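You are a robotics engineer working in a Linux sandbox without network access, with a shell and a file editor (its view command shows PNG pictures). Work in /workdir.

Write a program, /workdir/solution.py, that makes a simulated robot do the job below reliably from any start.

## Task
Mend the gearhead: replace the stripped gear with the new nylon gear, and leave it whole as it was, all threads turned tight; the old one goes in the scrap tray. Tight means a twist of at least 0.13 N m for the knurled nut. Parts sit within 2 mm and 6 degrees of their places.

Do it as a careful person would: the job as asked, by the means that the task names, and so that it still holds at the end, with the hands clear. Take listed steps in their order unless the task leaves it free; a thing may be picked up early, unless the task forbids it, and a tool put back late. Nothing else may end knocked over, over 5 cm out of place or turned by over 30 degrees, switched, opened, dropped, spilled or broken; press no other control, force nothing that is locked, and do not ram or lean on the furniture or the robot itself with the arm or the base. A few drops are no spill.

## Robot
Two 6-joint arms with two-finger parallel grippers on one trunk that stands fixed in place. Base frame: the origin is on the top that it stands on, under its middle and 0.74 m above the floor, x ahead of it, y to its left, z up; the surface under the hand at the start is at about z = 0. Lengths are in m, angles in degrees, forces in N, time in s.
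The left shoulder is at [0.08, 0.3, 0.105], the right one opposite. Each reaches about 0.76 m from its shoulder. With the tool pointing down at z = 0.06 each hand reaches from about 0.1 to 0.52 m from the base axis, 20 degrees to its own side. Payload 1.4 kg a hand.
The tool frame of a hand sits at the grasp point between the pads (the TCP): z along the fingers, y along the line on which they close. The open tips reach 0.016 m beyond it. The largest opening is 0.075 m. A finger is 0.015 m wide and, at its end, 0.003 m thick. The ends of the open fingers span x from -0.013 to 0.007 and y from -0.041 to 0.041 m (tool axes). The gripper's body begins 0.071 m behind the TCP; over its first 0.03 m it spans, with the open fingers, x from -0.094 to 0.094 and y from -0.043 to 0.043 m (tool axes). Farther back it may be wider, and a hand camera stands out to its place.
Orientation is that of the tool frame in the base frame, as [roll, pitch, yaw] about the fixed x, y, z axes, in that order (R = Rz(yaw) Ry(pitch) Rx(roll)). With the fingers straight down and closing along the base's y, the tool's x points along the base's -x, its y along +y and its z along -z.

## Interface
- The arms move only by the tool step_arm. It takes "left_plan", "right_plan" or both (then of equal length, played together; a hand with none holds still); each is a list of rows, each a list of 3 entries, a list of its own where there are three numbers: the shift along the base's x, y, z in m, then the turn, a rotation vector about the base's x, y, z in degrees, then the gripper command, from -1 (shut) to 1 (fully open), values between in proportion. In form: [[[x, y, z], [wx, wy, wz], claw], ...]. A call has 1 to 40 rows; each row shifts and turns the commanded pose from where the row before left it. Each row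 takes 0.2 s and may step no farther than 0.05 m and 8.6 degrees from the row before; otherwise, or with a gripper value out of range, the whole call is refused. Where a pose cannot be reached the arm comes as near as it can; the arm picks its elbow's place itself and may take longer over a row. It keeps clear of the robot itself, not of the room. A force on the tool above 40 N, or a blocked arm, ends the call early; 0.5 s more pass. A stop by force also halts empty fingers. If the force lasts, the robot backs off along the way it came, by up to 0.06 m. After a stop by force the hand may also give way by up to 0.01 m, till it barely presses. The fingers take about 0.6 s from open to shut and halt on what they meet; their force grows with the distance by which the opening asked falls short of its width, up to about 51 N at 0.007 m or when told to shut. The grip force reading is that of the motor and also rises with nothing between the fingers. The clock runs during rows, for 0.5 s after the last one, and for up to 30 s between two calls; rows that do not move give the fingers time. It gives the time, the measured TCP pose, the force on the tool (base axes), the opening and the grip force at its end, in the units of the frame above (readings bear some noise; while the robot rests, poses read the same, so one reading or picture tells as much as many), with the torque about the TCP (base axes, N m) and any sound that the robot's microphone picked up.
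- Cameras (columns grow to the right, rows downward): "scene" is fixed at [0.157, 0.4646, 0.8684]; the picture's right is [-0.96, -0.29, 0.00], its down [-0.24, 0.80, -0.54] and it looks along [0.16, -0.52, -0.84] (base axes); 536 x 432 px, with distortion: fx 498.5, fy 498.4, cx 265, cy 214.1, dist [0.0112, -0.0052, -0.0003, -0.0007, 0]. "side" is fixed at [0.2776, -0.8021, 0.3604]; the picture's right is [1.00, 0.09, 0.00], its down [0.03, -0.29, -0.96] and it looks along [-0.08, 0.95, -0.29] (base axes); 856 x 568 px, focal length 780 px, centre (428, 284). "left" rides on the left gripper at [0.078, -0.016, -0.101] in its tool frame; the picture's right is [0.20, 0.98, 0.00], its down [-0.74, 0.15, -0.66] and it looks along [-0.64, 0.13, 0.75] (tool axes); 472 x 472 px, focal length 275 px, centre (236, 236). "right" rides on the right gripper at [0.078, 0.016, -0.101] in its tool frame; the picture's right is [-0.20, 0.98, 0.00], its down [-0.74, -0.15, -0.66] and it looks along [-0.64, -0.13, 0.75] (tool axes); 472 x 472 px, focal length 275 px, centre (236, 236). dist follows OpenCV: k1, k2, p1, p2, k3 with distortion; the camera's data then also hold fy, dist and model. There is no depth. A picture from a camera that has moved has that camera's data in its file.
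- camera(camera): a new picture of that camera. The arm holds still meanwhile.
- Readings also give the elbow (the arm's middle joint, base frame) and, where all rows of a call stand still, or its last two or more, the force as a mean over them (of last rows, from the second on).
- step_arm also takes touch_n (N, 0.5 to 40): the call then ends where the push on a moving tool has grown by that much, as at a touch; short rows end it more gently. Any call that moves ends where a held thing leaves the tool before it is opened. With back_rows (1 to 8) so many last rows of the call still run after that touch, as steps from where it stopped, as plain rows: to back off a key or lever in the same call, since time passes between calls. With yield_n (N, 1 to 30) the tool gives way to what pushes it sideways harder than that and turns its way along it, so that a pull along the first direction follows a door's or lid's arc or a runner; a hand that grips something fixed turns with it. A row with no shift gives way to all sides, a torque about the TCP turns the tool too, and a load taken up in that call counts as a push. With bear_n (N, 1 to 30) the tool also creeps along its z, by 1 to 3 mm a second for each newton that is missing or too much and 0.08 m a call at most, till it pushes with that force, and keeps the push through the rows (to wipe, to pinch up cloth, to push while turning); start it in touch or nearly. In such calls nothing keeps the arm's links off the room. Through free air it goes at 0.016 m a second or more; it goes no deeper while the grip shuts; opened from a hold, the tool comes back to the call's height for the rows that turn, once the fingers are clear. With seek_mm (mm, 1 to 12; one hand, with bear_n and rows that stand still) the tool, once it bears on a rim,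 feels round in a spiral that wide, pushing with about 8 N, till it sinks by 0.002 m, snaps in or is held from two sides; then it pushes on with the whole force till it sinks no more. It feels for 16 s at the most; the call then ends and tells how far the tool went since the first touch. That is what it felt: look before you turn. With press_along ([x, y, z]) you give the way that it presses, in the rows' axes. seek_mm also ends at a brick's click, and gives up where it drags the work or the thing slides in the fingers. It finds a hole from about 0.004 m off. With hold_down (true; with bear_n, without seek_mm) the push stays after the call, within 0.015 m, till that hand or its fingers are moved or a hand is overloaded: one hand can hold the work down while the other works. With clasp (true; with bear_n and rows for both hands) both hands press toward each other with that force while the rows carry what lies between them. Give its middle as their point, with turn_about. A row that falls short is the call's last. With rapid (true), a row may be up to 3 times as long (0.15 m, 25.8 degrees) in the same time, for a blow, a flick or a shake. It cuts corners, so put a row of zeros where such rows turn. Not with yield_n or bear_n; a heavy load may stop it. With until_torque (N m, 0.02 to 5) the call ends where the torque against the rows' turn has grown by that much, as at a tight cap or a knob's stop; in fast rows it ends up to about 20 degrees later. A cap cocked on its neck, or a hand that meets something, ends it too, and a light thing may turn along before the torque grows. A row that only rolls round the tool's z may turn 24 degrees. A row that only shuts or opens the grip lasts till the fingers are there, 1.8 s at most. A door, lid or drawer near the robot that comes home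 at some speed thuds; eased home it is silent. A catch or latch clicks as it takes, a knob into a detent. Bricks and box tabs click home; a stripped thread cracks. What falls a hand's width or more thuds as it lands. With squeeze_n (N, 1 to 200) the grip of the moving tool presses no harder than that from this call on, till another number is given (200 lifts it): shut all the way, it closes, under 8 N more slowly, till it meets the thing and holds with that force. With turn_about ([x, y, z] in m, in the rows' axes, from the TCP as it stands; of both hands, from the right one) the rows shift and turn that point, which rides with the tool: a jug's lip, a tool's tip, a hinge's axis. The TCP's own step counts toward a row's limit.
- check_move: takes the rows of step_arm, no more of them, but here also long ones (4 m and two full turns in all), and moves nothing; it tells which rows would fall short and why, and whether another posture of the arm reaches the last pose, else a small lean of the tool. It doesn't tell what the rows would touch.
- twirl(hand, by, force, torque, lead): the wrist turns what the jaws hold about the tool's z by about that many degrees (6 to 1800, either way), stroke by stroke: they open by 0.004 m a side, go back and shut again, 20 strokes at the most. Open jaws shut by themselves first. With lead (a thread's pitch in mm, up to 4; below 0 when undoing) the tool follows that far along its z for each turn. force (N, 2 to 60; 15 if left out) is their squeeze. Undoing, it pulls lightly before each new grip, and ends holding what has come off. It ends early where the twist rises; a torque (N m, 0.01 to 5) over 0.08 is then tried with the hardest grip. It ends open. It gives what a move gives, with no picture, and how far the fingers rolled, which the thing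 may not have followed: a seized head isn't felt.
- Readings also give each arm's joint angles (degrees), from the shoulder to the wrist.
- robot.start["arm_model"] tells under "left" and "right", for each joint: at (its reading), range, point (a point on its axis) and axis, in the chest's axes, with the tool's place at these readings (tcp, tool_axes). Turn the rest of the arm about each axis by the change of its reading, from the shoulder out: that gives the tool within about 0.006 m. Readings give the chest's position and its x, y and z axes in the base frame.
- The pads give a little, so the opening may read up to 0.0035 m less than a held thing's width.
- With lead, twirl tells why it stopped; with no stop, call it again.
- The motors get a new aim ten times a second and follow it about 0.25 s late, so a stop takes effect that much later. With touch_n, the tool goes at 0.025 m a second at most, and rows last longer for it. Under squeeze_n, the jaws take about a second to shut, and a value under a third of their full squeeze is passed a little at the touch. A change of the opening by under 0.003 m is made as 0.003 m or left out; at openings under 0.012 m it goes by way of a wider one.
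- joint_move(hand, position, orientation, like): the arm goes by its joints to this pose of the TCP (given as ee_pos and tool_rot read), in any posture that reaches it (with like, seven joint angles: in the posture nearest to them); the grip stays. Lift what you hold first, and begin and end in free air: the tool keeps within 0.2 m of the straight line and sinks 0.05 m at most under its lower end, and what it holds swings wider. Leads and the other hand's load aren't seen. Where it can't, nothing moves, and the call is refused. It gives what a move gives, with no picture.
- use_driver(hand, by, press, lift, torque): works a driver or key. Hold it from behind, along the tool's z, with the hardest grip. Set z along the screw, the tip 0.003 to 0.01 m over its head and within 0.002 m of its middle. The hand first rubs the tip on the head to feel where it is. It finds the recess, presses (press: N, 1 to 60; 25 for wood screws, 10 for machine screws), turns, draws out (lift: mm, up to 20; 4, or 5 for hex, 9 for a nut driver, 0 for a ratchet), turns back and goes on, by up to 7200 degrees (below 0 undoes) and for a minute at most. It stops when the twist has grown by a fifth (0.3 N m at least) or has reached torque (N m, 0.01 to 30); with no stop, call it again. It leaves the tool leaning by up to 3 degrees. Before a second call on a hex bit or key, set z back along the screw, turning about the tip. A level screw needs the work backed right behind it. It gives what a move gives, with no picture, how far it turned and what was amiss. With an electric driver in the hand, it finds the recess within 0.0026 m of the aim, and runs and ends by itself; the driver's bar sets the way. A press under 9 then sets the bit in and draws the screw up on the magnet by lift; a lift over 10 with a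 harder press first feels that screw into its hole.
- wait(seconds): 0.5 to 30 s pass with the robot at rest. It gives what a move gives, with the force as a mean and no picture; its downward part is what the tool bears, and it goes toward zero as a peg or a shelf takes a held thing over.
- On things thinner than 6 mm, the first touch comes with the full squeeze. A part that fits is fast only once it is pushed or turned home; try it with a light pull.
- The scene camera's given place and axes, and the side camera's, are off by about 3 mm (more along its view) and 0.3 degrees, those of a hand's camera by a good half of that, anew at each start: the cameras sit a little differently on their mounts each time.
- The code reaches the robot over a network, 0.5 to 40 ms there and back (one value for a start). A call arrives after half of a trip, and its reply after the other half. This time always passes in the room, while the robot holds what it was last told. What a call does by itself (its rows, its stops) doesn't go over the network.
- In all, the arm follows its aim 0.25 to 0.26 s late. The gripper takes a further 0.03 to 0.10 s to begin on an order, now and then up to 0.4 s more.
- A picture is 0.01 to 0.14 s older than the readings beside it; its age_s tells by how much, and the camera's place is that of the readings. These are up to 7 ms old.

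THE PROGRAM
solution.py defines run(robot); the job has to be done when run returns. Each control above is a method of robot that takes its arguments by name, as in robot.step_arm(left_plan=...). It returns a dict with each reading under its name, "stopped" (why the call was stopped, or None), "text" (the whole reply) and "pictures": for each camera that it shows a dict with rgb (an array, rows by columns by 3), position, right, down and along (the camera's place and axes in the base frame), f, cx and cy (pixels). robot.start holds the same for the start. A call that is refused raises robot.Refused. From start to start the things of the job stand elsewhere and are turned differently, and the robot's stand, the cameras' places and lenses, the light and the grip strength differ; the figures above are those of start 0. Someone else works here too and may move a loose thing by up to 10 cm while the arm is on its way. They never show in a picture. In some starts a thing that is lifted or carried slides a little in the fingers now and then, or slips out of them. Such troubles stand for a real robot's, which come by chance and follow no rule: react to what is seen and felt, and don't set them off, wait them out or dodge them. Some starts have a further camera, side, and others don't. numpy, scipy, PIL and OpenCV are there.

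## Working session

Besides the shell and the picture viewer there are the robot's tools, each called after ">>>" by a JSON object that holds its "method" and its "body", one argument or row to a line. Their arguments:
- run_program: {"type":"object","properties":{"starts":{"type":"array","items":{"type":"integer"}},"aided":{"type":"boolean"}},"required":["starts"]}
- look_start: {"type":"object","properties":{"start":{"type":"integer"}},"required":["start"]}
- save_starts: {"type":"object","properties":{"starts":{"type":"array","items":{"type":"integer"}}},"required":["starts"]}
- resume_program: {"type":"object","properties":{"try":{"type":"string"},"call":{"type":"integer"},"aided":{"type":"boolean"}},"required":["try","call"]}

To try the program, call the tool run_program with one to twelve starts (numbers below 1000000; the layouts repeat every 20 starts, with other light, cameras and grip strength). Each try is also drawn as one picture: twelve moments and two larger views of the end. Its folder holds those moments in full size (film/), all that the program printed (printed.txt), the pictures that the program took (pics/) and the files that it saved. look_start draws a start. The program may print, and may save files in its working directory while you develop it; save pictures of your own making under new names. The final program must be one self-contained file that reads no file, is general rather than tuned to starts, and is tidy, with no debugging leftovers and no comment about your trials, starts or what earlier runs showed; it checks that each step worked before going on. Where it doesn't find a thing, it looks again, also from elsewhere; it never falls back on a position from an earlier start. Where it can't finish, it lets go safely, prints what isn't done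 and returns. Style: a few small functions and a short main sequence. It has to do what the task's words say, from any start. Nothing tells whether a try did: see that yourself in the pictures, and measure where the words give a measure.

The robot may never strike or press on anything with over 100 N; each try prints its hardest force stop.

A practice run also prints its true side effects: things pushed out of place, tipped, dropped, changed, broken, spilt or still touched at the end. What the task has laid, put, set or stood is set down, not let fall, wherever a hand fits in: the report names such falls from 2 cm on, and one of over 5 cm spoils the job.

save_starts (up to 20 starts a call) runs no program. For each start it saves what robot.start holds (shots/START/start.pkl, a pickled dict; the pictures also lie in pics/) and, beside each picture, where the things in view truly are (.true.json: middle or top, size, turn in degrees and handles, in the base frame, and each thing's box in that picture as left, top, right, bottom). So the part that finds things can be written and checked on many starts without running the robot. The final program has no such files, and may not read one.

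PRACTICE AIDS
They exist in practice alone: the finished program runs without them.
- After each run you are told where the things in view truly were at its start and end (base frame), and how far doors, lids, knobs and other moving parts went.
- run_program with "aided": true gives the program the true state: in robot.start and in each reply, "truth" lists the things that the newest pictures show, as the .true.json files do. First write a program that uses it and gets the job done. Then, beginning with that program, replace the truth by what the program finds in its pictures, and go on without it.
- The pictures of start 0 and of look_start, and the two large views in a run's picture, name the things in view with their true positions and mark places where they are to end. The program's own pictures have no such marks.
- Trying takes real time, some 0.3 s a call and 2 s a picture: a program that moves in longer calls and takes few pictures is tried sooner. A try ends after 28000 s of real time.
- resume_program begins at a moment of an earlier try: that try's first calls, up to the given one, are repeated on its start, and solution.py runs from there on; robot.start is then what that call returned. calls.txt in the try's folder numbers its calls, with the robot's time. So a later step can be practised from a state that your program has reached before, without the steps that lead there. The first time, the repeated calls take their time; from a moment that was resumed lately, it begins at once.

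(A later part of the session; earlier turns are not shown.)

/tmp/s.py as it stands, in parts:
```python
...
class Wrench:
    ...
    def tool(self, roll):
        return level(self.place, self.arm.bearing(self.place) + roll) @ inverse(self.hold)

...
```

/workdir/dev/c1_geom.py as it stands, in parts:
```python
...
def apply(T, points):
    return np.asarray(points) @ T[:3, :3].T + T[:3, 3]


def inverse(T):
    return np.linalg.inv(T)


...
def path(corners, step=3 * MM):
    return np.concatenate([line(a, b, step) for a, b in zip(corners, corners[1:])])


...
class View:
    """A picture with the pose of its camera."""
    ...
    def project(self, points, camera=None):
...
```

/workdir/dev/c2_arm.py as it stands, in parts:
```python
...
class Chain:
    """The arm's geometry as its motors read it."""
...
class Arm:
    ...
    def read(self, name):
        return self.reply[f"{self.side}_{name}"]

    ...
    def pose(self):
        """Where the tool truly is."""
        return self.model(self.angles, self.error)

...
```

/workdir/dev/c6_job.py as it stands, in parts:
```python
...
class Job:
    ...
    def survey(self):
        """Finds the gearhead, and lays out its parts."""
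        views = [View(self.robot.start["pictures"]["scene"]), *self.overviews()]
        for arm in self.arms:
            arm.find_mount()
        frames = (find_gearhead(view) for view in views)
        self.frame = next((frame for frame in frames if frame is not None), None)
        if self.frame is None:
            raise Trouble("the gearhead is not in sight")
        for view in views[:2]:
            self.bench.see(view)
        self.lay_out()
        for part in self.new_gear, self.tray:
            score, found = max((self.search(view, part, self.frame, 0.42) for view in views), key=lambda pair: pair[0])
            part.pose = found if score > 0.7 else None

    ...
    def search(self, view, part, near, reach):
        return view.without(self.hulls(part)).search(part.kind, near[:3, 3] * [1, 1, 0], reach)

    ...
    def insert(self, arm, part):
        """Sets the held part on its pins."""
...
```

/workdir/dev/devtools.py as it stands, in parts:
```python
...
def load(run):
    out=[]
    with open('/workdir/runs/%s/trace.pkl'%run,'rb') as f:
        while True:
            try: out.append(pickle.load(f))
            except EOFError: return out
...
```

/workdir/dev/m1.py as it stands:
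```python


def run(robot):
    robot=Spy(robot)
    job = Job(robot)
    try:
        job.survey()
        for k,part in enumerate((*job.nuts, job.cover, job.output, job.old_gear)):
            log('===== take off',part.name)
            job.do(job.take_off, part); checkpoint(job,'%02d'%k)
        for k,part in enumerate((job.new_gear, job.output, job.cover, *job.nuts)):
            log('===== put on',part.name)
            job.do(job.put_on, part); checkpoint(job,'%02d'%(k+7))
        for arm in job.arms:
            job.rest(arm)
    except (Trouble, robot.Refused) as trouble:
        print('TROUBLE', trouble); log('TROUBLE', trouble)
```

View /workdir/pics/z2.png

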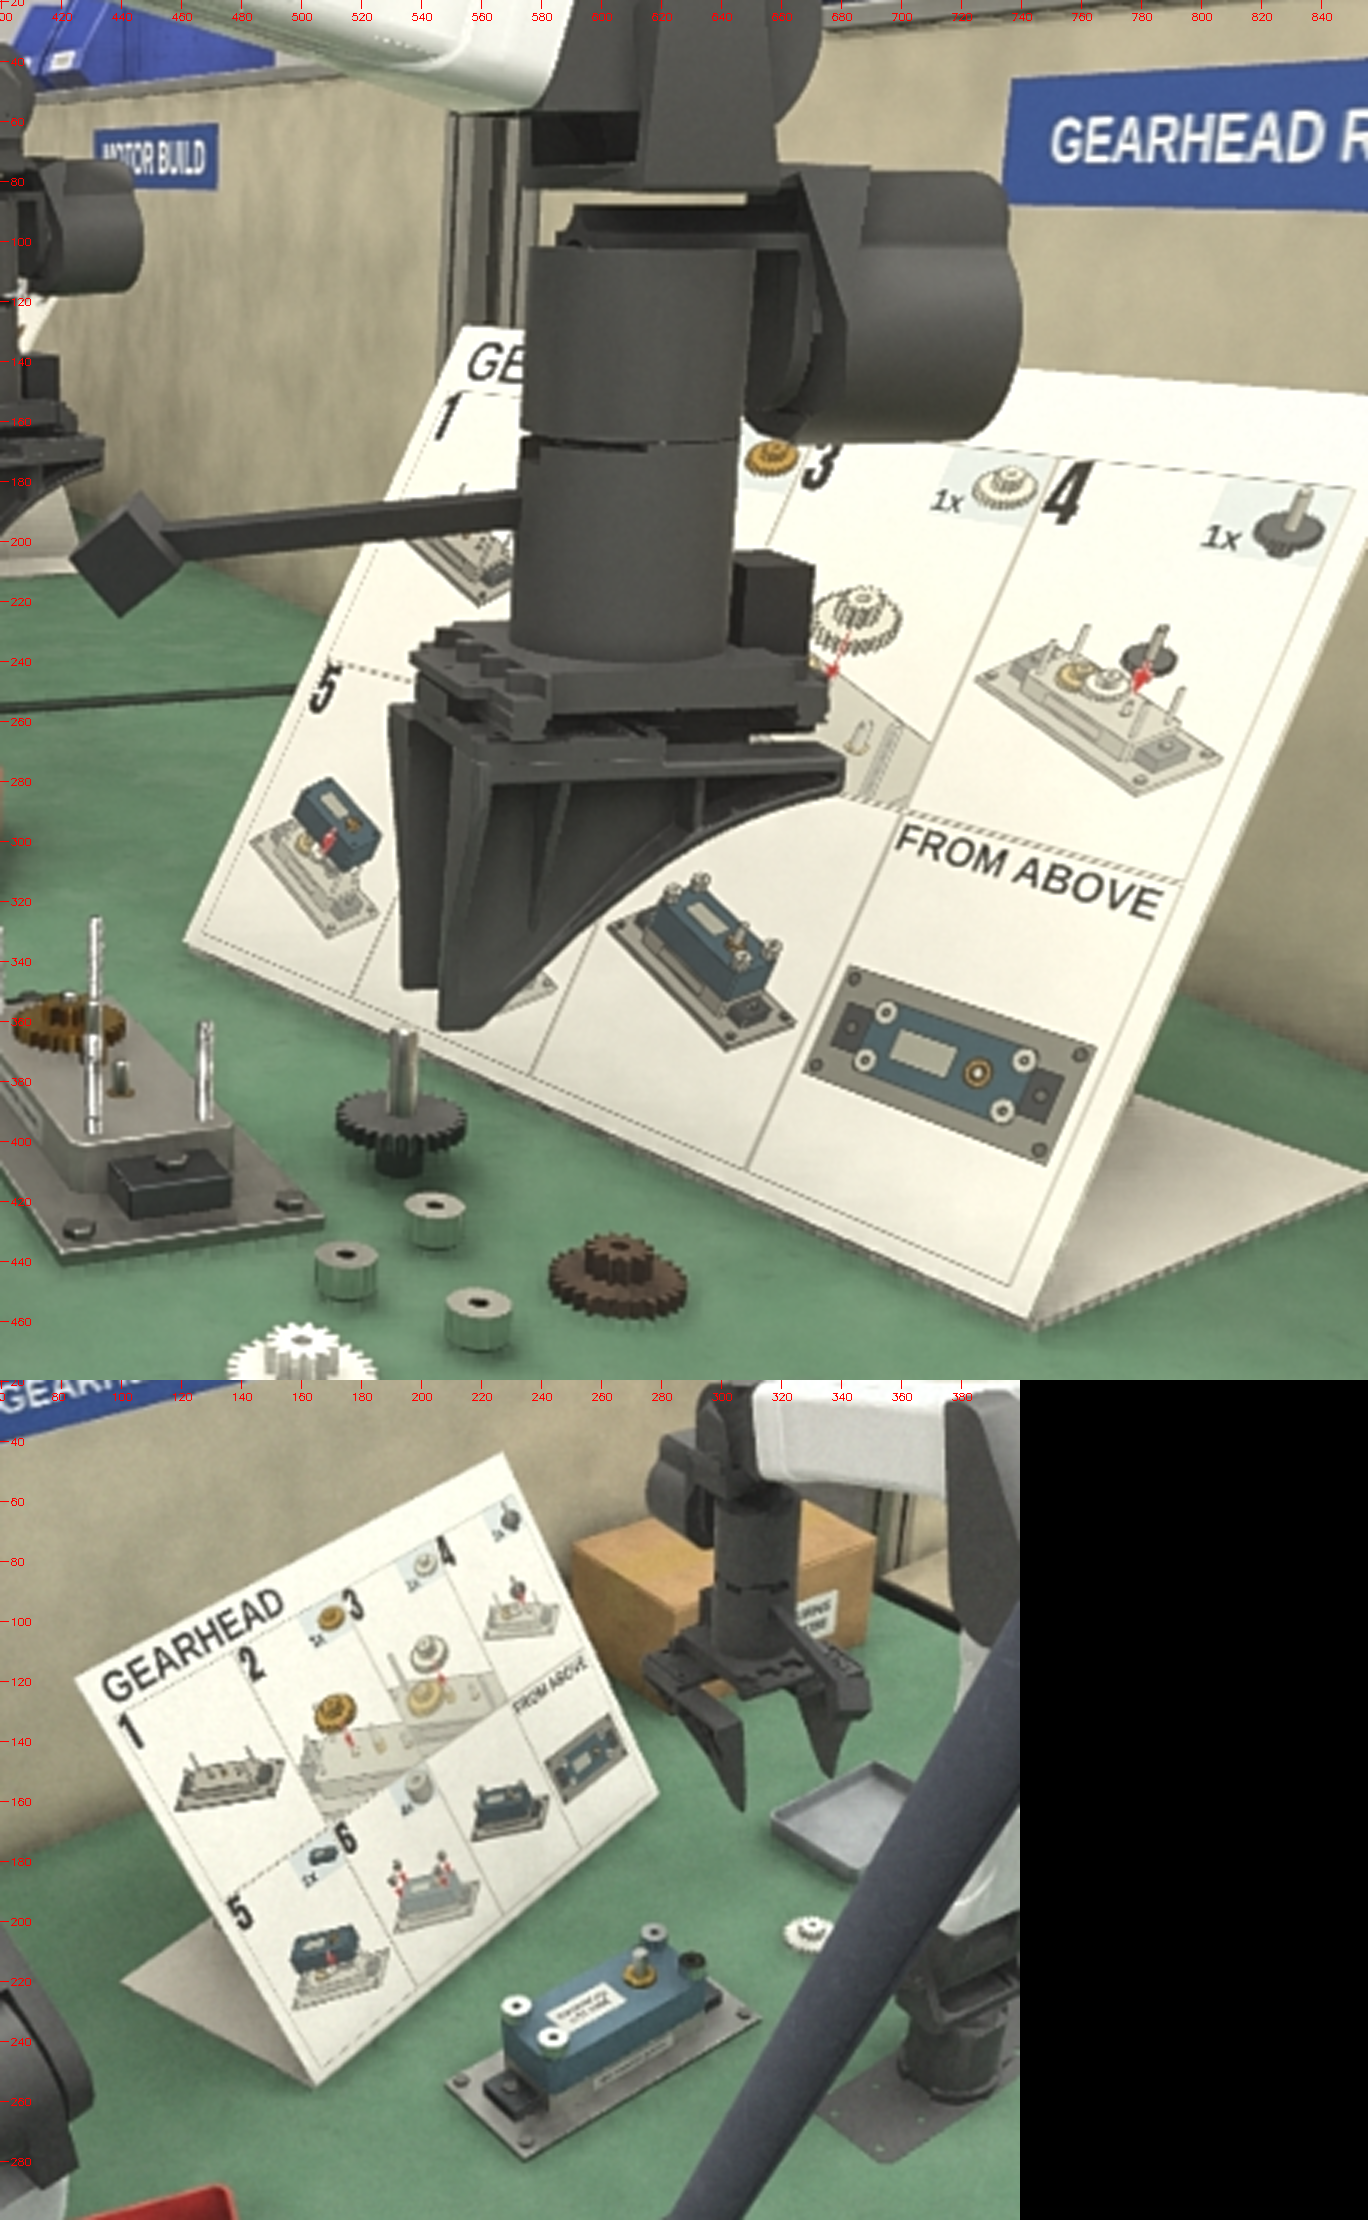

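```bash
cd /workdir; python3 - <<'E'
import sys; sys.path.insert(0,'dev')
import devtools,numpy as np
exec(open('dev/c1_geom.py').read()+open('dev/c2_arm.py').read())
tr=devtools.load('013_start26'); r=tr[233][2]; v=View(r['pictures']['side'])
c=Chain(tr[0][2],'right'); print('tool in: J6 point',apply(inverse(c.tool),c.points[5])*1000,'J5',apply(inverse(c.tool),c.points[4])*1000,'J4',apply(inverse(c.tool),c.points[3])*1000, c.axes@c.tool[:3,:3])
r=[x[2] for x in tr[:233] if 'right_plan' in x[1]][-1]
T=pose(r['right_ee_pos'],Rotation.from_euler('xyz',r['right_tool_rot'],True).as_matrix()); print(T, v.project(apply(T,[[0,0,0],[0,.0375,.016],[0,-.0375,.016],[0,0,-.071],[-.094,0,-.071],[.078,.016,-.101]])))
def at(u,w):
    d=v.pose[:3,:3]@np.r_[(np.array([u,w])-v.centre)/v.focal,1]; o=apply(inverse(T),v.pose[:3,3]); d=d@T[:3,:3]; return (o+d*(-o[1])/d[1])*1000
for p in((740,130),(725,165),(660,166),(607,235),(617,100),(682,272),(440,205),(668,205)): print(p,at(*p))
E
```

```text
tool in: J6 point [ -44.037   -0.081 -130.993] J5 [ -83.46     0.183 -166.314] J4 [ -43.964    0.463 -240.333] [[ 0.028  0.007 -1.   ]
 [ 0.006  1.     0.007]
 [ 0.006  1.     0.007]
 [ 0.006  1.     0.007]
 [ 1.    -0.006  0.   ]
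 [ 0.    -0.     1.   ]]
[[-0.991  0.136  0.002  0.258]
 [ 0.136  0.99   0.024 -0.322]
 [ 0.002  0.024 -1.     0.123]
 [ 0.     0.     0.     1.   ]] [[550.298 338.169]
 [535.791 340.832]
 [564.478 373.539]
 [554.671 254.665]
 [664.515 250.639]
 [455.77  216.576]]
(740, 130) [-149.053    0.    -167.998]
(725, 165) [-139.422    0.    -140.318]
(660, 166) [ -83.51     0.    -140.433]
(607, 235) [-43.13   0.   -85.73]
(617, 100) [ -43.475    0.    -191.59 ]
(682, 272) [-111.334    0.     -52.144]
(440, 205) [  93.857    0.    -113.559]
(668, 205) [ -93.371    0.    -108.884]
```

```bash
cd /workdir; n=$(grep -n "===== put on nut" runs/013_start24/log.txt | sed -n 2p | cut -d: -f1); tail -n +$n runs/013_start24/log.txt | head -130 | sed -E 's/knurled //g; s/ +/ /g; s/\[ /[/g; s/gearhead //g' | cut -c1-170 | grep -v "# at"
```

```text
===== put on nut
472 step r n6 d[2. -89.2 24.9] w[1.8 1.1 71. ] g37.5 -> t619/1570 [254.9 -131.7 124.4] F [1.7, 2.0, 1.3] Mz -0.05 o37.3 gf0 
473 camera right
 # locate share 0.94 n 239 [0.2 -0.6 -0.2 -1.9 -0.4 -2.4]
 # search nut 0.02 0.9993754
 # nut share 1.00 n 37 [-0.1 0.1 -0. -0. -0. -0. ] [251.595 -120.983 -0.006] 44.79655921861768
474 step r n3 d[-2.1 -1.8 -71.9] w[0.1 -0.2 0.3] g31.5 -> t620/1574 [252. -133.6 55.2] F [-0.4, -0.2, 0.2] Mz -0.02 o31.4 gf0 
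475 camera right
 # locate share 0.94 n 132 [-0.1 0.1 0.1 -0.4 0.2 0.3]
 # search nut 0.02 0.9993754
 # nut share 0.97 n 36 [-0.1 0.1 0. 0. -0. 0. ] [251.585 -121.707 0.015] 44.79655928921508
476 step r n2 d[1. 0.6 -12.8] w[-0.1 0.2 0.1] g31.5 -> t622/1578 [251.5 -133.7 42.1] F [-0.5, 0.7, 0.1] Mz -0.02 o31.4 gf0 
477 step r n2 d[1.1 0.8 -15.6] w[0.1 -0.1 -0. ] g31.5 -> t622/1579 [254.7 -132.4 27. ] F [0.0, 0.4, 1.3] Mz -0.02 o31.4 gf0 
478 step r n1 d[-1.2 -0.9 -3.4] w[-0. 0.1 -0.2] g31.5 -> t623/1581 [253.3 -133.1 23.7] F [0.0, 0.1, -0.4] Mz 0.01 o31.4 gf0 
479 step r n2 d[0. 0. 0.] w[0. 0. 0.] g0.0 -> t624/1583 [253.5 -132.5 23.3] F [0.35, 0.29, 0.21] Mz -0.01 o17.2 gf51 
480 step r n22 d[41.4 86.4 103.1] w[2.7 1.4 120.5] g0.0 -> t629/1596 [294.4 -49. 124.1] F [-0.9, -2.2, -0.6] Mz -0.03 o17.2 gf51 
 truth: nut [291, -40, 108] t0 y-173
481 camera right
 # hold share 1.00 n 24 [0.2 0. 0.2 0.2 4.1 0. ] [1.205 0.02 20.968] [-0.255 -0.018]
 # locate share 0.99 n 246 [0.3 0.3 0.3 3.2 -2.6 -1.8]
482 step r n1 d[-3.2 1.7 -38.1] w[-0.1 0.3 0.5] g0.0 -> t630/1599 [292.7 -46.9 87.8] F [1.8, 0.7, 2.2] Mz -0.03 o17.2 gf51 
 truth: nut [290, -40, 72] t0 y-172
483 step r n1 d[-0.7 0.2 -4.3] w[0.1 0.1 0.1] g0.0 -> t631/1601 [292.4 -47.1 84.4] F [0.4, 1.6, 0.0] Mz -0.02 o17.2 gf51 
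 truth: nut [289, -40, 68] t0 y-172
484 step r n1 d[-0.4 0.4 -1.7] w[0.1 0.1 -0. ] g0.0 -> t632/1603 [292.4 -45.3 82.6] F [-0.6, -2.4, -1.0] Mz 0.02 o17.2 gf51 
 truth: nut [290, -38, 67] t2 y-172
485 camera right
 # hold share 0.71 n 17 [-0. -0.1 0.1 -0.4 5.7 0. ] [-0.02 -0.031 23.069] [-0.584 -0.039]
 # locate share 0.79 n 189 [0.4 -0.3 -0.2 0.4 -0.6 -1.2]
 # miss [0.04 1.43 6.7 0.11 -0.54 0.09]
486 step r n1 d[0.1 -1. 1.4] w[-0.1 0.4 -0.1] g0.0 -> t632/1606 [292.1 -47.1 82.4] F [1.0, -1.2, -0.5] Mz 0.01 o17.2 gf51 
 truth: nut [289, -39, 66] t1 y-172
487 step r n1 d[0.4 -0.8 1.5] w[0. 0.3 -0.1] g0.0 -> t633/1608 [292.2 -47.3 82.6] F [0.4, -0.3, -1.1] Mz -0.01 o17.2 gf51 
488 step r n1 d[0.5 -0.7 1.4] w[0. 0.3 -0.1] g0.0 -> t634/1610 [291.8 -48.3 83.6] F [0.1, 0.3, -0.4] Mz 0.01 o17.2 gf52 
 truth: nut [288, -40, 68] t0 y-172
489 step r n1 d[0.9 -0. 0.6] w[0. -0.3 -0.1] g0.0 -> t635/1611 [293. -48.6 84.9] F [-0.3, -1.0, -0.7] Mz 0.0 o17.2 gf51 
 truth: nut [289, -40, 69] t1 y-172
490 camera right
 # hold share 0.83 n 20 [-0. -0.1 -0.2 -0.7 -2.6 0. ] [-1.265 -0.106 24.885] [-0.433 -0.077]
 # locate share 0.89 n 218 [-0.2 -0.1 0. -1.3 1.6 1.3]
 # miss [-1.73 -0.21 7.28 -0.09 0.59 0.21]
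491 step r n1 d[1.1 0.1 0.9] w[0.1 -0.4 -0.2] g0.0 -> t636/1615 [293.1 -48.1 85.1] F [0.6, 0.3, -1.2] Mz 0.01 o17.2 gf51 
492 step r n1 d[1.1 0.1 0.8] w[0.1 -0.4 -0.2] g0.0 -> t636/1617 [293.9 -49.1 85.4] F [0.9, 1.7, 0.0] Mz -0.01 o17.2 gf52 
 truth: nut [290, -40, 69] t1 y-172
493 step r n1 d[1.2 0.8 0.6] w[0.1 -0.3 0.1] g0.0 -> t637/1620 [295.2 -47.7 87.1] F [-1.2, -1.3, -2.0] Mz -0.02 o17.2 gf51 
 truth: nut [291, -39, 71] t1 y-172
494 step r n1 d[-0.2 -0.8 -0.7] w[-0.1 -0.1 0.1] g0.0 -> t638/1621 [295.8 -47. 87.1] F [0.9, -0.1, 0.3] Mz 0.01 o17.2 gf50 
 truth: nut [293, -39, 71] t1 y-173
495 camera right
 # hold share 0.79 n 19 [0.1 -0. 0.2 -0.2 4.2 0. ] [0.043 -0.126 23.037] [-0.671 -0.086]
 # locate share 0.92 n 218 [0.2 -0. 0.1 1.1 -1.4 -0.9]
 # miss [2.61 0.32 11.25 0.06 -0.42 -0.32]
496 step r n1 d[-1.8 -0.2 -2. ] w[-0. 0.3 0.2] g0.0 -> t639/1625 [293.8 -48.6 84.5] F [1.1, 0.8, -0.3] Mz -0.03 o17.2 gf51 
 truth: nut [291, -41, 68] t1 y-172
497 step r n1 d[-0.7 1.3 -0.1] w[0.2 0.1 0.1] g0.0 -> t639/1627 [293.8 -48.1 84.5] F [0.2, 1.0, -0.2] Mz -0.01 o17.2 gf51 
 truth: nut [291, -40, 68] t1 y-172
498 step r n1 d[-0.7 1. -0.1] w[0.2 0.2 0.1] g0.0 -> t640/1629 [293.1 -46.8 84.3] F [0.9, -0.9, 0.7] Mz 0.0 o17.2 gf51 
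 truth: nut [291, -39, 68] t1 y-172
499 step r n1 d[-0.4 0.2 -0. ] w[0.1 0.1 -0.2] g0.0 -> t641/1631 [293.2 -46.7 84.4] F [2.0, 0.3, -0.6] Mz 0.02 o17.2 gf51 
500 step r n1 d[-0.1 -0. -1.5] w[0. 0. -0.1] g0.0 -> t642/1632 [292.8 -47.4 82.9] F [-1.7, -0.8, -0.5] Mz 0.07 o17.2 gf51 
 truth: nut [289, -39, 67] t1 y-172
501 step r n1 d[0.6 0. -1.5] w[-0.1 -0.1 0. ] g0.0 -> t642/1634 [292. -46.4 82.2] F [-0.2, 0.5, 0.8] Mz 0.04 o17.2 gf51 
 truth: nut [289, -39, 66] t1 y-172
502 step r n1 d[0.7 -0.2 -1.5] w[-0.1 -0.1 -0. ] g0.0 -> t643/1636 [292.5 -46.9 80.8] F [-0.3, -0.2, 0.3] Mz 0.01 o17.2 gf51 
 truth: nut [289, -39, 65] t0 y-173
503 step r n1 d[0.8 -0.2 -1.5] w[-0.1 -0.1 -0. ] g0.0 -> t644/1638 [292.8 -47. 80.7] F [0.8, 1.0, 2.1] Mz 0.03 o17.2 gf51 
504 step r n1 d[0.7 -0.3 -1.5] w[-0.1 -0.1 -0. ] g0.0 -> t644/1641 [292.8 -47. 80.8] F [0.1, 1.6, 4.2] Mz 0.06 o17.2 gf51 
505 step r n1 d[0.5 -0.1 -1.5] w[-0.1 0. -0. ] g0.0 -> t645/1642 [292.2 -46.5 80.6] F [-2.6, -2.9, 1.0] Mz 0.06 o17.2 gf51 
506 step r n1 d[0.6 -0.2 -1.5] w[-0. 0.1 -0. ] g0.0 -> t646/1644 [292.4 -46.5 80.5] F [-0.8, 0.8, 4.9] Mz 0.02 o17.2 gf51 
507 step r n1 d[0.5 -0.4 -1.5] w[-0. 0.1 -0. ] g0.0 -> t647/1647 [293.4 -47.4 80.5] F [-2.7, -2.6, 2.3] Mz -0.05 o17.2 gf51 
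508 step r n1 d[-3.2 1.2 5.7] w[0.5 0.1 -0. ] g0.0 -> t648/1649 [292.5 -46.6 80.7] F [1.0, 0.8, 0.9] Mz 0.04 o17.2 gf51 
 truth: nut [289, -39, 65] t0 y-174
 # on stud [-0.08 0.23 4.89]
509 step r n11 d[-0.5 4. -2.9] w[-7. -3.3 -231.8] g0.0 -> t650/1655 [293.3 -44. 79.4] F [-0.3, -0.3, 3.4] Mz 0.03 o17.2 gf51 
 truth: nut [290, -39, 64] t0 y-46
 # turn 232.0 -0.21 [-0.69 -0.43 1.35] [0.22 2.35 -5.05]
510 step r n1 d[0. 0. 4.] w[0. 0. 0.] g0.0 -> t651/1658 [292.7 -43.6 79.6] F [-1.0, 0.5, -0.9] Mz 0.03 o17.2 gf51 
511 step r n2 d[0. 0. 14.] w[0. 0. 0.] g0.0 -> t652/1661 [292. -44.1 80.2] F [-2.7, -1.1, -9.4] Mz 0.06 o17.2 gf51 
 truth: nut [290, -39, 64] t0 y-47
 # pull 0.45
512 step r n1 d[0. 0. -14.] w[0. 0. 0.] g0.0 -> t653/1663 [293.9 -43.9 79.6] F [0.3, 0.8, 4.4] Mz -0.03 o17.2 gf51 
513 step r n12 d[0.5 -4. -1.2] w[7. 3.9 231.9] g27.5 -> t656/1668 [293.4 -45.6 77.7] F [2.3, 2.0, 0.2] Mz -0.04 o27.1 gf0 
 truth: nut [289, -39, 64] t0 y-47
514 step r n12 d[-1.6 3.1 0.1] w[-6.4 -3.6 -231.9] g0.0 -> t659/1676 [293.2 -43.9 76.5] F [2.1, 1.7, 2.4] Mz 0.05 o17.2 gf51 
 truth: nut [290, -39, 63] t0 y81
 # turn 464.0 -0.2 [-0.35 -0.27 2.05] [-0.43 1.88 0.09]
515 step r n12 d[1. -3.6 0.4] w[6.4 3.6 231.9] g27.5 -> t662/1681 [292.1 -45.5 78.4] F [0.2, -0.3, 0.5] Mz -0.05 o27.4 gf0 
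 truth: nut [289, -39, 63] t0 y81
516 step r n12 d[-1.2 2.6 -0.7] w[-6.4 -3.6 -231.9] g0.0 -> t665/1688 [293.1 -44.3 77. ] F [0.3, 1.4, 0.1] Mz 0.04 o17.2 gf52 
 truth: nut [290, -39, 63] t0 y-150
 # turn 696.0 -0.5 [-0.27 0.13 0.91] [-0.66 0.85 0.41]
517 step r n12 d[1. -3.6 0.4] w[6.4 3.6 231.9] g27.5 -> t668/1692 [291.4 -45.8 78.2] F [2.4, 2.6, 1.1] Mz -0.06 o27.4 gf0 
 truth: nut [289, -39, 63] t0 y-150
518 step r n12 d[-0.8 2.8 -1. ] w[-6.4 -3.6 -231.9] g0.0 -> t672/1700 [294.1 -45.4 76.2] F [-1.7, 0.6, 1.6] Mz 0.06 o16.8 gf51 
 truth: nut [289, -39, 62] t0 y-21
 # turn 928.0 -0.31 [-1.28 1.23 1.07] [-0.43 0.05 0.46]
519 step r n12 d[1. -3.6 0.4] w[6.4 3.6 231.9] g27.5 -> t675/1706 [292.1 -47.9 77.6] F [1.1, 3.3, -0.4] Mz -0.03 o28.1 gf0 
520 step r n12 d[-1.2 4. -1. ] w[-6.4 -3.6 -231.9] g0.0 -> t678/1716 [292.9 -44.3 76.1] F [0.7, 0.1, 0.4] Mz 0.07 o17.2 gf50 
 truth: nut [290, -39, 61] t0 y107
 # turn 1160.0 -0.5 [-0.09 0.14 0.53] [-0.67 0.46 0.49]
521 step r n12 d[1. -3.6 0.4] w[6.4 3.6 231.9] g27.5 -> t681/1722 [293. -46.9 76.7] F [0.9, 2.0, 1.2] Mz -0.04 o27.1 gf0 
 truth: nut [289, -39, 61] t0 y107
522 step r n12 d[-1.4 3.9 -0.8] w[-6.4 -3.6 -231.9] g0.0 -> t684/1738 [292.6 -43.7 75.1] F [0.4, -0.6, 1.8] Mz 0.07 o17.5 gf52 
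 truth: nut [290, -39, 61] t0 y-125
 # turn 1392.0 -0.41 [0.2 -0.46 0.89] [-1.1 0.77 0.69]
523 step r n12 d[1. -3.6 0.4] w[6.4 3.6 231.9] g27.5 -> t687/1744 [292.1 -47.2 76.1] F [2.1, 3.1, 0.8] Mz -0.02 o27.4 gf0 
 truth: nut [289, -39, 61] t0 y-125
524 step r n12 d[-1.3 3.6 -0.9] w[-6.4 -3.6 -231.9] g0.0 -> t690/1759 [293. -44.2 74.8] F [2.3, 1.6, 1.6] Mz 0.08 o17.2 gf51 
 truth: nut [289, -39, 60] t0 y4
 # turn 1624.0 -0.41 [-0.22 0.04 0.54] [-1.36 0.76 0.85]
525 step r n12 d[1. -3.6 0.4] w[6.4 3.6 231.9] g27.5 -> t693/1765 [291.3 -46.3 75.7] F [3.2, 2.3, 0.4] Mz -0.04 o27.1 gf0 
526 step r n2 d[0.1 -0.2 0.5] w[-0.5 -0.4 -20. ] g0.0 -> t694/1770 [290. -46.5 75.7] F [-2.3, -4.1, 0.4] Mz 0.03 o17.2 gf51 
 truth: nut [290, -39, 60] t0 y-16
 # turn 1644.0 -0.3 [1.26 -0.77 0.54] [-0.9 0.55 0.87]
527 step r n1 d[-0.4 0.3 0.4] w[-0.5 -0.4 -20. ] g0.0 -> t695/1774 [291.6 -46.8 76.2] F [-0.9, -2.9, -0.2] Mz 0.06 o17.2 gf51 
 truth: nut [289, -39, 60] t0 y-35
 # turn 1664.0 -0.91 [0.17 -1.09 0.52] [-0.9 0.55 0.87]
528 step r n1 d[-0.5 0.5 0.4] w[-0.5 -0.3 -20. ] g0.0 -> t696/1778 [290.6 -44.6 77. ] F [2.9, 2.0, -0.7] Mz 0.02 o17.2 gf51 
 truth: nut [289, -39, 60] t0 y-56
 # turn 1684.0 -0.9 [1.18 -3.15 0.22] [-0.9 0.55 0.87]
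529 step r n1 d[-0.4 0.6 0.2] w[-0.5 -0.3 -20. ] g0.0 -> t697/1782 [291.1 -45.2 77. ] F [-2.1, -3.2, -0.5] Mz 0.05 o17.2 gf51 
 truth: nut [289, -39, 60] t0 y-76
 # turn 1704.0 -0.8 [0.26 -1.93 0.45] [-0.9 0.55 0.87]
530 step r n1 d[-0.3 0.7 0.1] w[-0.5 -0.3 -20. ] g0.0 -> t697/1787 [290.4 -43.7 77. ] F [-1.1, -3.6, -1.2] Mz 0.02 o17.2 gf51 
```

```bash
cd /workdir; cat > dev/tw.py <<'E'
import sys,re
for run in sys.argv[1:]:
    on=False; row=[]; mz=None
    for l in open('/workdir/runs/%s/log.txt'%run):
        if '===== put on nut' in l: on=True; row=[]
        m=re.search(r'Mz (\S+) o(\S+) gf(\d+)',l)
        if m: mz=m.group(1); gf=m.group(3)
        if on and '# turn' in l:
            a=l.split(); row.append((float(a[2]),-float(a[3]),mz))
        if on and '# tight' in l:
            print(run[4:],'gf',l.split()[2:],' '.join('%.1f'%r[1] for r in row[7:]),'| Mz',' '.join(r[2] for r in row[-4:]),'| steps',[round(b[0]-a[0]) for a,b in zip(row[-5:],row[-4:])])
E
python3 dev/tw.py 013_start20 013_start24; grep -h "gf" runs/013_start*/log.txt | grep -o "gf[0-9]*" | sort | uniq -c
```

```text
start20 gf ['2067.9', '2.29'] 0.5 0.9 0.9 0.7 0.5 0.7 0.6 0.9 0.8 0.4 0.6 0.0 0.7 0.8 0.5 0.9 0.5 0.7 0.5 0.5 1.2 2.1 2.5 3.0 | Mz 0.16 0.35 0.32 0.27 | steps [20, 19, 9, 4]
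start20 gf ['1936.92', '2.16'] 0.8 0.8 0.5 0.8 0.5 0.3 0.5 0.9 0.6 0.5 0.3 0.3 0.5 1.2 2.6 2.5 2.1 2.2 2.8 | Mz 0.31 0.2 0.17 0.19 | steps [4, 4, 8, 6]
start20 gf ['1921.63', '2.26'] 0.5 0.9 0.8 0.7 0.5 0.9 0.7 0.8 0.6 0.3 0.5 0.2 0.4 1.1 2.4 3.0 | Mz 0.03 0.19 0.18 0.42 | steps [20, 20, 20, 6]
start20 gf ['1920.51', '2.22'] 0.4 0.8 0.3 0.7 0.7 0.3 0.8 0.4 0.8 0.4 0.3 0.2 -0.0 1.1 2.2 2.8 | Mz 0.04 0.15 0.3 0.27 | steps [20, 20, 19, 5]
start24 gf ['2056.01', '2.57'] 0.3 0.8 0.7 0.9 0.6 0.6 0.7 0.4 0.6 0.7 0.9 0.8 0.5 0.7 0.7 0.7 0.7 0.7 0.8 1.1 1.4 2.4 3.2 | Mz 0.1 0.15 0.35 0.26 | steps [20, 20, 16, 4]
start24 gf ['1914.23', '2.12'] 0.3 0.9 0.9 0.8 1.1 0.7 0.7 0.8 0.9 0.6 0.3 0.1 0.5 1.7 2.6 2.9 | Mz 0.06 0.21 0.42 0.23 | steps [20, 20, 14, 4]
start24 gf ['1925.57', '2.17'] 0.4 0.9 0.8 0.8 0.8 0.9 0.6 0.7 0.8 0.4 0.6 0.1 0.6 1.3 2.0 3.0 | Mz 0.04 0.08 0.17 0.28 | steps [20, 20, 19, 10]
start24 gf ['1923.04', '2.29'] 0.5 1.0 0.8 0.7 0.9 0.5 0.9 0.6 0.4 0.7 0.6 0.5 0.5 1.3 2.3 3.1 | Mz 0.03 0.13 0.26 0.26 | steps [20, 20, 20, 8]
    513 gf0
     65 gf50
    811 gf51
     67 gf52
      8 gf54
    110 gf55
      7 gf56
```

```bash
cd /workdir/dev; wc -l c*.py m1.py; cat c1_geom.py
```

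```text
  324 c1_geom.py
  280 c2_arm.py
  119 c3_model.py
   60 c4_bench.py
   88 c5_nut.py
  434 c6_job.py
   61 cal1.py
   60 cal2.py
   16 cal3.py
   20 cal4.py
   82 cal5.py
   28 cal6.py
   22 cal7.py
   17 m1.py
 1611 total
import cv2
import numpy as np
from scipy.spatial.transform import Rotation

MM = 0.001
DEG = np.pi / 180


class Trouble(Exception):
    """A step that did not work out."""


class Mishap(Trouble):
    """A step that went wrong in such a way that it may be tried again."""


# ---------------------------------------------------------------- poses

def turn(vector):
    return cv2.Rodrigues(np.array(vector, float))[0]


def pose(place=(0, 0, 0), axes=None):
    T = np.eye(4)
    T[:3, 3] = place
    if axes is not None:
        T[:3, :3] = axes
    return T


def level(place, yaw=0.0):
    return pose(place, turn([0, 0, yaw]))


def spun(yaw):
    return level((0, 0, 0), yaw)


def down(place, yaw):
    """Tool pose with the fingers straight down and the camera looking toward yaw."""
    return level(place, yaw) @ np.diag([-1.0, 1, -1, 1])


def heading(T):
    """The yaw of a level pose or of a tool that points down."""
    return np.arctan2(*T[1::-1, 0] * np.sign(T[2, 2]))


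def nudge(T, step):
    """T shifted by step[:3] and turned about its own origin by step[3:]."""
    return pose(T[:3, 3] + step[:3], turn(step[3:6]) @ T[:3, :3])


def gap(to, start):
    """The step that nudges start onto to."""
    spin = Rotation.from_matrix(to[:3, :3] @ start[:3, :3].T).as_rotvec()
    return np.r_[to[:3, 3] - start[:3, 3], spin]


def raised(T, height):
    return pose([0, 0, height]) @ T


def at_height(T, z):
    return raised(T, z - T[2, 3])


def apply(T, points):
    return np.asarray(points) @ T[:3, :3].T + T[:3, 3]


def inverse(T):
    return np.linalg.inv(T)


def norm(vector):
    return float(np.linalg.norm(vector))


def wrap(angle, period=2 * np.pi):
    return (angle + period / 2) % period - period / 2


def variants(T, shifts, yaws):
    """T shifted by each combination of shifts along x, y and z, and turned about its own z by each yaw."""
    steps = np.zeros((np.prod([len(shift) for shift in shifts]), 1, 4, 4))
    steps[:, 0, :3, 3] = np.stack(np.meshgrid(*shifts), -1).reshape(-1, 3)
    return (steps + [T @ spun(yaw) for yaw in yaws]).reshape(-1, 4, 4)


def slopes(function, size, step=1e-5):
    """Derivatives at zero of a function of a vector, one column for each entry."""
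    base = function(np.zeros(size))
    return np.stack([(function(e * step) - base) / step for e in np.eye(size)], -1)


def doubt(shift_mm, turn_deg):
    """Covariance of a nudge."""
    return np.diag(np.r_[np.ones(3) * shift_mm * MM, np.ones(3) * turn_deg * DEG] ** 2)


# ---------------------------------------------------------------- outlines
# An outline is an array of pairs: a point on an edge and one a little further along it.
# Closed outlines run anticlockwise.

def line(a, b, step=3 * MM):
    a, b = np.array(a, float), np.array(b, float)
    count = max(2, int(norm(b - a) / step))
    share = (np.arange(count)[:, None] + [0.5, 0.51]) / count
    return a + share[..., None] * (b - a)


def path(corners, step=3 * MM):
    return np.concatenate([line(a, b, step) for a, b in zip(corners, corners[1:])])


def rectangle(x0, x1, y0, y1, z, step=3 * MM):
    return path([(x0, y0, z), (x1, y0, z), (x1, y1, z), (x0, y1, z), (x0, y0, z)], step)


def ring(centre, radius, z, count=16):
    angle = np.arange(count)[:, None] * 2 * np.pi / count + [0, 0.01]
    return np.stack([centre[0] + radius * np.cos(angle), centre[1] + radius * np.sin(angle),
                     np.full_like(angle, z)], -1)


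def post(centre, radius, z0, z1, eye):
    """The two flanks of an upright cylinder, seen from eye."""
    aside = (eye[:2] - centre)[::-1] * [1, -1] * radius / norm(eye[:2] - centre)
    return np.concatenate([line([*foot, z0], [*foot, z1], 6 * MM) for foot in (centre - aside, centre + aside)])


def teeth(count, z):
    """The flanks and gaps of a gear with a tooth toward x."""
    root, tip = (0.75 * count + np.array([-1.7, 1.35])) * MM
    tooth = np.concatenate([line((root, s * 1.44 * MM, z), (tip, s * 0.6 * MM, z)) for s in (-1, 1)])
    gaps = apply(spun(np.pi / count), ring((0, 0), root, z, count))
    return np.concatenate([gaps] + [apply(spun(k * 2 * np.pi / count), tooth) for k in range(count)])


def normals(pairs):
    along = pairs[..., 1, :2] - pairs[..., 0, :2]
    return along[..., ::-1] * [1, -1] / (np.linalg.norm(along, axis=-1, keepdims=True) + 1e-12)


def block(centre, half_x, half_y, z0, z1):
    x, y = centre[:2]
    return np.array([[x - half_x, y - half_y, z0], [x + half_x, y + half_y, z1]])


def corners(box):
    return np.stack(np.meshgrid(*box.T), -1).reshape(-1, 3)


class Shape:
    """A thing's edges, and the blocks that may hide them."""

    def __init__(self, edges, blocks=()):
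        self.pairs = np.concatenate(edges)
        self.blocks = np.reshape(blocks, (-1, 2, 3))

    def shown(self, eye):
        points = self.pairs[:, 0]
        reach = (self.blocks[None] - points[:, None, None]) / (eye - points + 1e-9)[:, None, None]
        enter, leave = reach.min(2).max(2), reach.max(2).min(2)
        return ~((leave > np.maximum(enter, 0) + 0.003) & (enter < 1)).any(1)


# ---------------------------------------------------------------- pictures

def sample(image, pixels):
    pixels = np.asarray(pixels, np.float32)
    return cv2.remap(image, pixels[..., 0], pixels[..., 1], cv2.INTER_LINEAR,
                     borderMode=cv2.BORDER_REPLICATE)


class View:
    """A picture with the pose of its camera."""

    def __init__(self, picture):
        self.rgb = picture["rgb"]
        self.image = cv2.GaussianBlur(self.rgb.astype(np.float32), (0, 0), 0.6)
        axes = np.transpose([picture["right"], picture["down"], picture["along"]])
        self.pose = pose(picture["position"], Rotation.from_matrix(axes).as_matrix())
        self.focal = np.array([picture["f"], picture.get("fy", picture["f"])])
        self.centre = np.array([picture["cx"], picture["cy"]]) - 0.5
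        self.lens = picture.get("dist")
        self.blocked = np.ones(self.rgb.shape[:2], np.float32)
        self.blocked[3:-3, 3:-3] = 0

    def project(self, points, camera=None):
        camera = self.pose if camera is None else camera
        local = (points - camera[:3, 3]) @ camera[:3, :3]
        flat = local[..., :2] / np.maximum(local[..., 2:], 1e-3)
        if self.lens is not None:
            k1, k2, p1, p2, k3 = self.lens
            r2 = np.minimum((flat ** 2).sum(-1, keepdims=True), 1)
            skew = 2 * (flat @ [p2, p1])[..., None]
            flat = flat * (1 + r2 * (k1 + r2 * (k2 + r2 * k3)) + skew) + r2 * [p2, p1]
        return flat * self.focal + self.centre

    def free(self, pixels):
        return sample(self.blocked, pixels[None])[0] < 0.5

    def without(self, hulls):
        """A copy in which the things inside these hulls are masked."""
        view = object.__new__(View)
        view.__dict__.update(self.__dict__, blocked=self.blocked.copy())
        for points in hulls:
            points = points[(points - self.pose[:3, 3]) @ self.pose[:3, 2] > 0.01]
            if len(points):
                outline = cv2.convexHull(np.int32(self.project(points).round()))
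                cv2.fillPoly(view.blocked, [outline], 1)
                cv2.polylines(view.blocked, [outline], True, 1, 3)
        return view

    def mask(self, colour):
        """Pixels of a colour, told by their hue and brightness against the green mat's."""
        light = np.log(cv2.GaussianBlur(self.image, (0, 0), 0.6) + 6)
        tone = np.dstack([light[..., [0, 2]] - light[..., [1]], light[..., 0]])
        mat = tone[(tone[..., :2].sum(2) < -0.27) & (tone[..., :2].max(2) < 0)]
        red, blue, bright = np.moveaxis(tone - (np.median(mat, 0) if len(mat) else [-0.23, -0.23, 4.7]), 2, 0)
        other = (red + blue > 0.17) | (np.abs(red - blue) > 0.15)
        return np.float32({"blue": (blue - red > 0.07) & (blue > 0.14), "red": red > 0.6, "other": other,
                           "pale": other & (bright > 0.2), "dark": other & (bright < 0.4)}[colour])

    def edges(self, pixels, across, span):
        """Offset to the best edge across each pixel, and its weight."""
        steps = np.arange(-span - 1, span + 1.01, 0.5)
        probes = pixels[:, None] + steps[:, None] * across[:, None]
        along = (across[:, ::-1] * [1, -1])[:, None]
        profile = sum(sample(self.image, probes + k * along) for k in (-1, 0, 1)) / 3
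        slope = np.linalg.norm(profile[:, 2:] - profile[:, :-2], axis=2)
        before, here, after, steps = slope[:, :-2], slope[:, 1:-1], slope[:, 2:], steps[2:-2]
        score = np.sqrt(here) * (here >= np.maximum(before, after)) * np.exp(-0.5 * (steps / span) ** 2)
        best = np.arange(len(pixels)), score.argmax(1)
        bend = np.minimum(before[best] - 2 * here[best] + after[best], -1e-6)
        offset = steps[best[1]] + 0.25 * (before[best] - after[best]) / bend
        # What is too bright for the camera looks larger than it is.
        glare = [sample(self.image, (pixels + (offset + side)[:, None] * across)[None])[0].min(1) > 246 for side in (-2, 2)]
        offset += 0.5 * (1.0 * glare[1] - glare[0])
        found = (score[best] > 0) & (here[best] > 5)
        return np.where(found, offset, 0), np.where(found, np.minimum(here[best] / 20, 1), 0)

    def agreement(self, outlines, blur):
        """How well each of some drawn outlines lies on edges of its own direction."""
        gx, gy = (cv2.Sobel(self.image, cv2.CV_32F, *order) / 8 for order in ((1, 0), (0, 1)))
        xx, xy, yy = (gx * gx).sum(2), (gx * gy).sum(2), (gy * gy).sum(2)
        field = np.dstack([xx - yy, 2 * xy]) * ((1 - self.blocked) / (xx + yy + 100))[..., None]
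        found = sample(cv2.GaussianBlur(field, (0, 0), blur), outlines[:, :, 0])
        nx, ny = np.moveaxis(normals(outlines), 2, 0)
        return (found[..., 0] * (nx * nx - ny * ny) + found[..., 1] * 2 * nx * ny).sum(1)

    def best_shift(self, pairs, reach):
        """The shift in pixels that lays a drawn outline best on the picture."""
        shifts = np.mgrid[-reach:reach + 1:2, -reach:reach + 1:2].reshape(2, -1).T
        return shifts[self.agreement(pairs + shifts[:, None, None], 2).argmax()] if len(pairs) else np.zeros(2)

    def measure(self, shape, guesses, spread, keep=5, spans=(2, 1.5, 1.5)):
        """The fit of a shape from the best of many guesses at its pose."""
        points = np.einsum("gij,pkj->gpki", guesses[:, :3, :3], shape.pairs, optimize=True)
        outlines = self.project(points + guesses[:, None, None, :3, 3])
        fits = []
        for T in guesses[np.argsort(-self.agreement(outlines, 0.6))[:keep]]:
            shown = shape.shown(apply(inverse(T), self.pose[:3, 3]))
            fit = Fit(self, lambda x: self.project(apply(nudge(T, x), shape.pairs)), lambda x: shown, spread, spans)
            fit.pose = nudge(T, fit.x)
            fits.append(fit)
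        return max(fits, key=lambda fit: fit.count * fit.share)

    def search(self, kind, near, reach):
        """Where a thing of this kind fills a patch of its colour best: a score up to 1 and the pose."""
        steps = np.arange(-reach, reach, kind.margin * 0.7)
        places = np.stack(np.meshgrid(steps, steps, [0]), -1).reshape(-1, 3) + near
        layers = np.dstack([self.mask(kind.colour), 1 - self.blocked])
        core = np.linalg.norm(kind.rim[:, 0, :2], axis=1).min() - kind.margin

        def cover(points):
            """The shares of points that are in sight, and of those that have the colour."""
            parts = np.array_split(self.project(points), len(points) // 30000 + 1)
            colour, sight = np.moveaxis(np.concatenate([sample(layers, part) for part in parts]), 2, 0)
            return sight.mean(1), (colour * sight).sum(1) / (sight.sum(1) + 0.01)

        places = places[cover(places[:, None] + ring((0, 0), core, kind.rim[0, 0, 2], 8)[:, 0])[1] > 0.5]
        best = 0, None
        for yaw in kind.yaws if len(places) else ():
            rim = apply(spun(yaw), kind.rim)
            edge, out = places[:, None] + rim[:, 0], np.pad(normals(rim), ((0, 0), (0, 1)))
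            outside = edge + kind.margin * out
            outside[((self.pose[:3, 3] - edge) * out).sum(2) > 0, 2] = near[2]
            (seen, filled), (seen_round, spilt) = cover(edge - kind.margin * out), cover(outside)
            score = (filled - spilt) * np.minimum(np.minimum(seen, 1.3 * seen_round) / 0.6, 1)
            if score.max() > best[0]:
                best = score.max(), level(places[score > score.max() - 0.01][:9].mean(0), yaw)
        return best


class Fit:
    """Parameters that lay an outline on a picture's edges.

    draw(x) gives the outline in pixels, shown(x) the samples in sight, and
    spread is the covariance of x about zero before the picture is seen.
    """

    def __init__(self, view, draw, shown, spread, spans, guess=None):
        root = np.linalg.cholesky(spread)
        x = np.zeros(len(root)) if guess is None else np.array(guess, float)
        for span in spans:
            pairs = draw(x)
            pixels, across = pairs[:, 0], normals(pairs)
            offset, weight = view.edges(pixels, across, span)
            seen = shown(x) & view.free(pixels)
            J = slopes(lambda d: (draw(x + d)[:, 0] * across).sum(1), len(x), 1e-6) @ root
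            step = np.zeros(len(x))
            for scale in np.array([0.8, 0.55, 0.4, 0.3, 0.25, 0.25]) * span:
                trust = 0.5 * seen * weight / (1 + ((offset - J @ step) / scale) ** 2) ** 2
                H = J.T @ (J * trust[:, None]) + np.eye(len(x))
                step = np.linalg.solve(H, J.T @ (trust * offset) - np.linalg.solve(root, x))
            x = x + root @ step
        self.x, self.spread = x, root @ np.linalg.inv(H) @ root.T
        self.pixels, self.seen = pixels, seen
        self.hit = seen & (weight > 0) & (np.abs(offset - J @ step) < 0.7)
        self.count = int(self.hit.sum())
        self.share = self.count / max(seen.sum(), 1)
```

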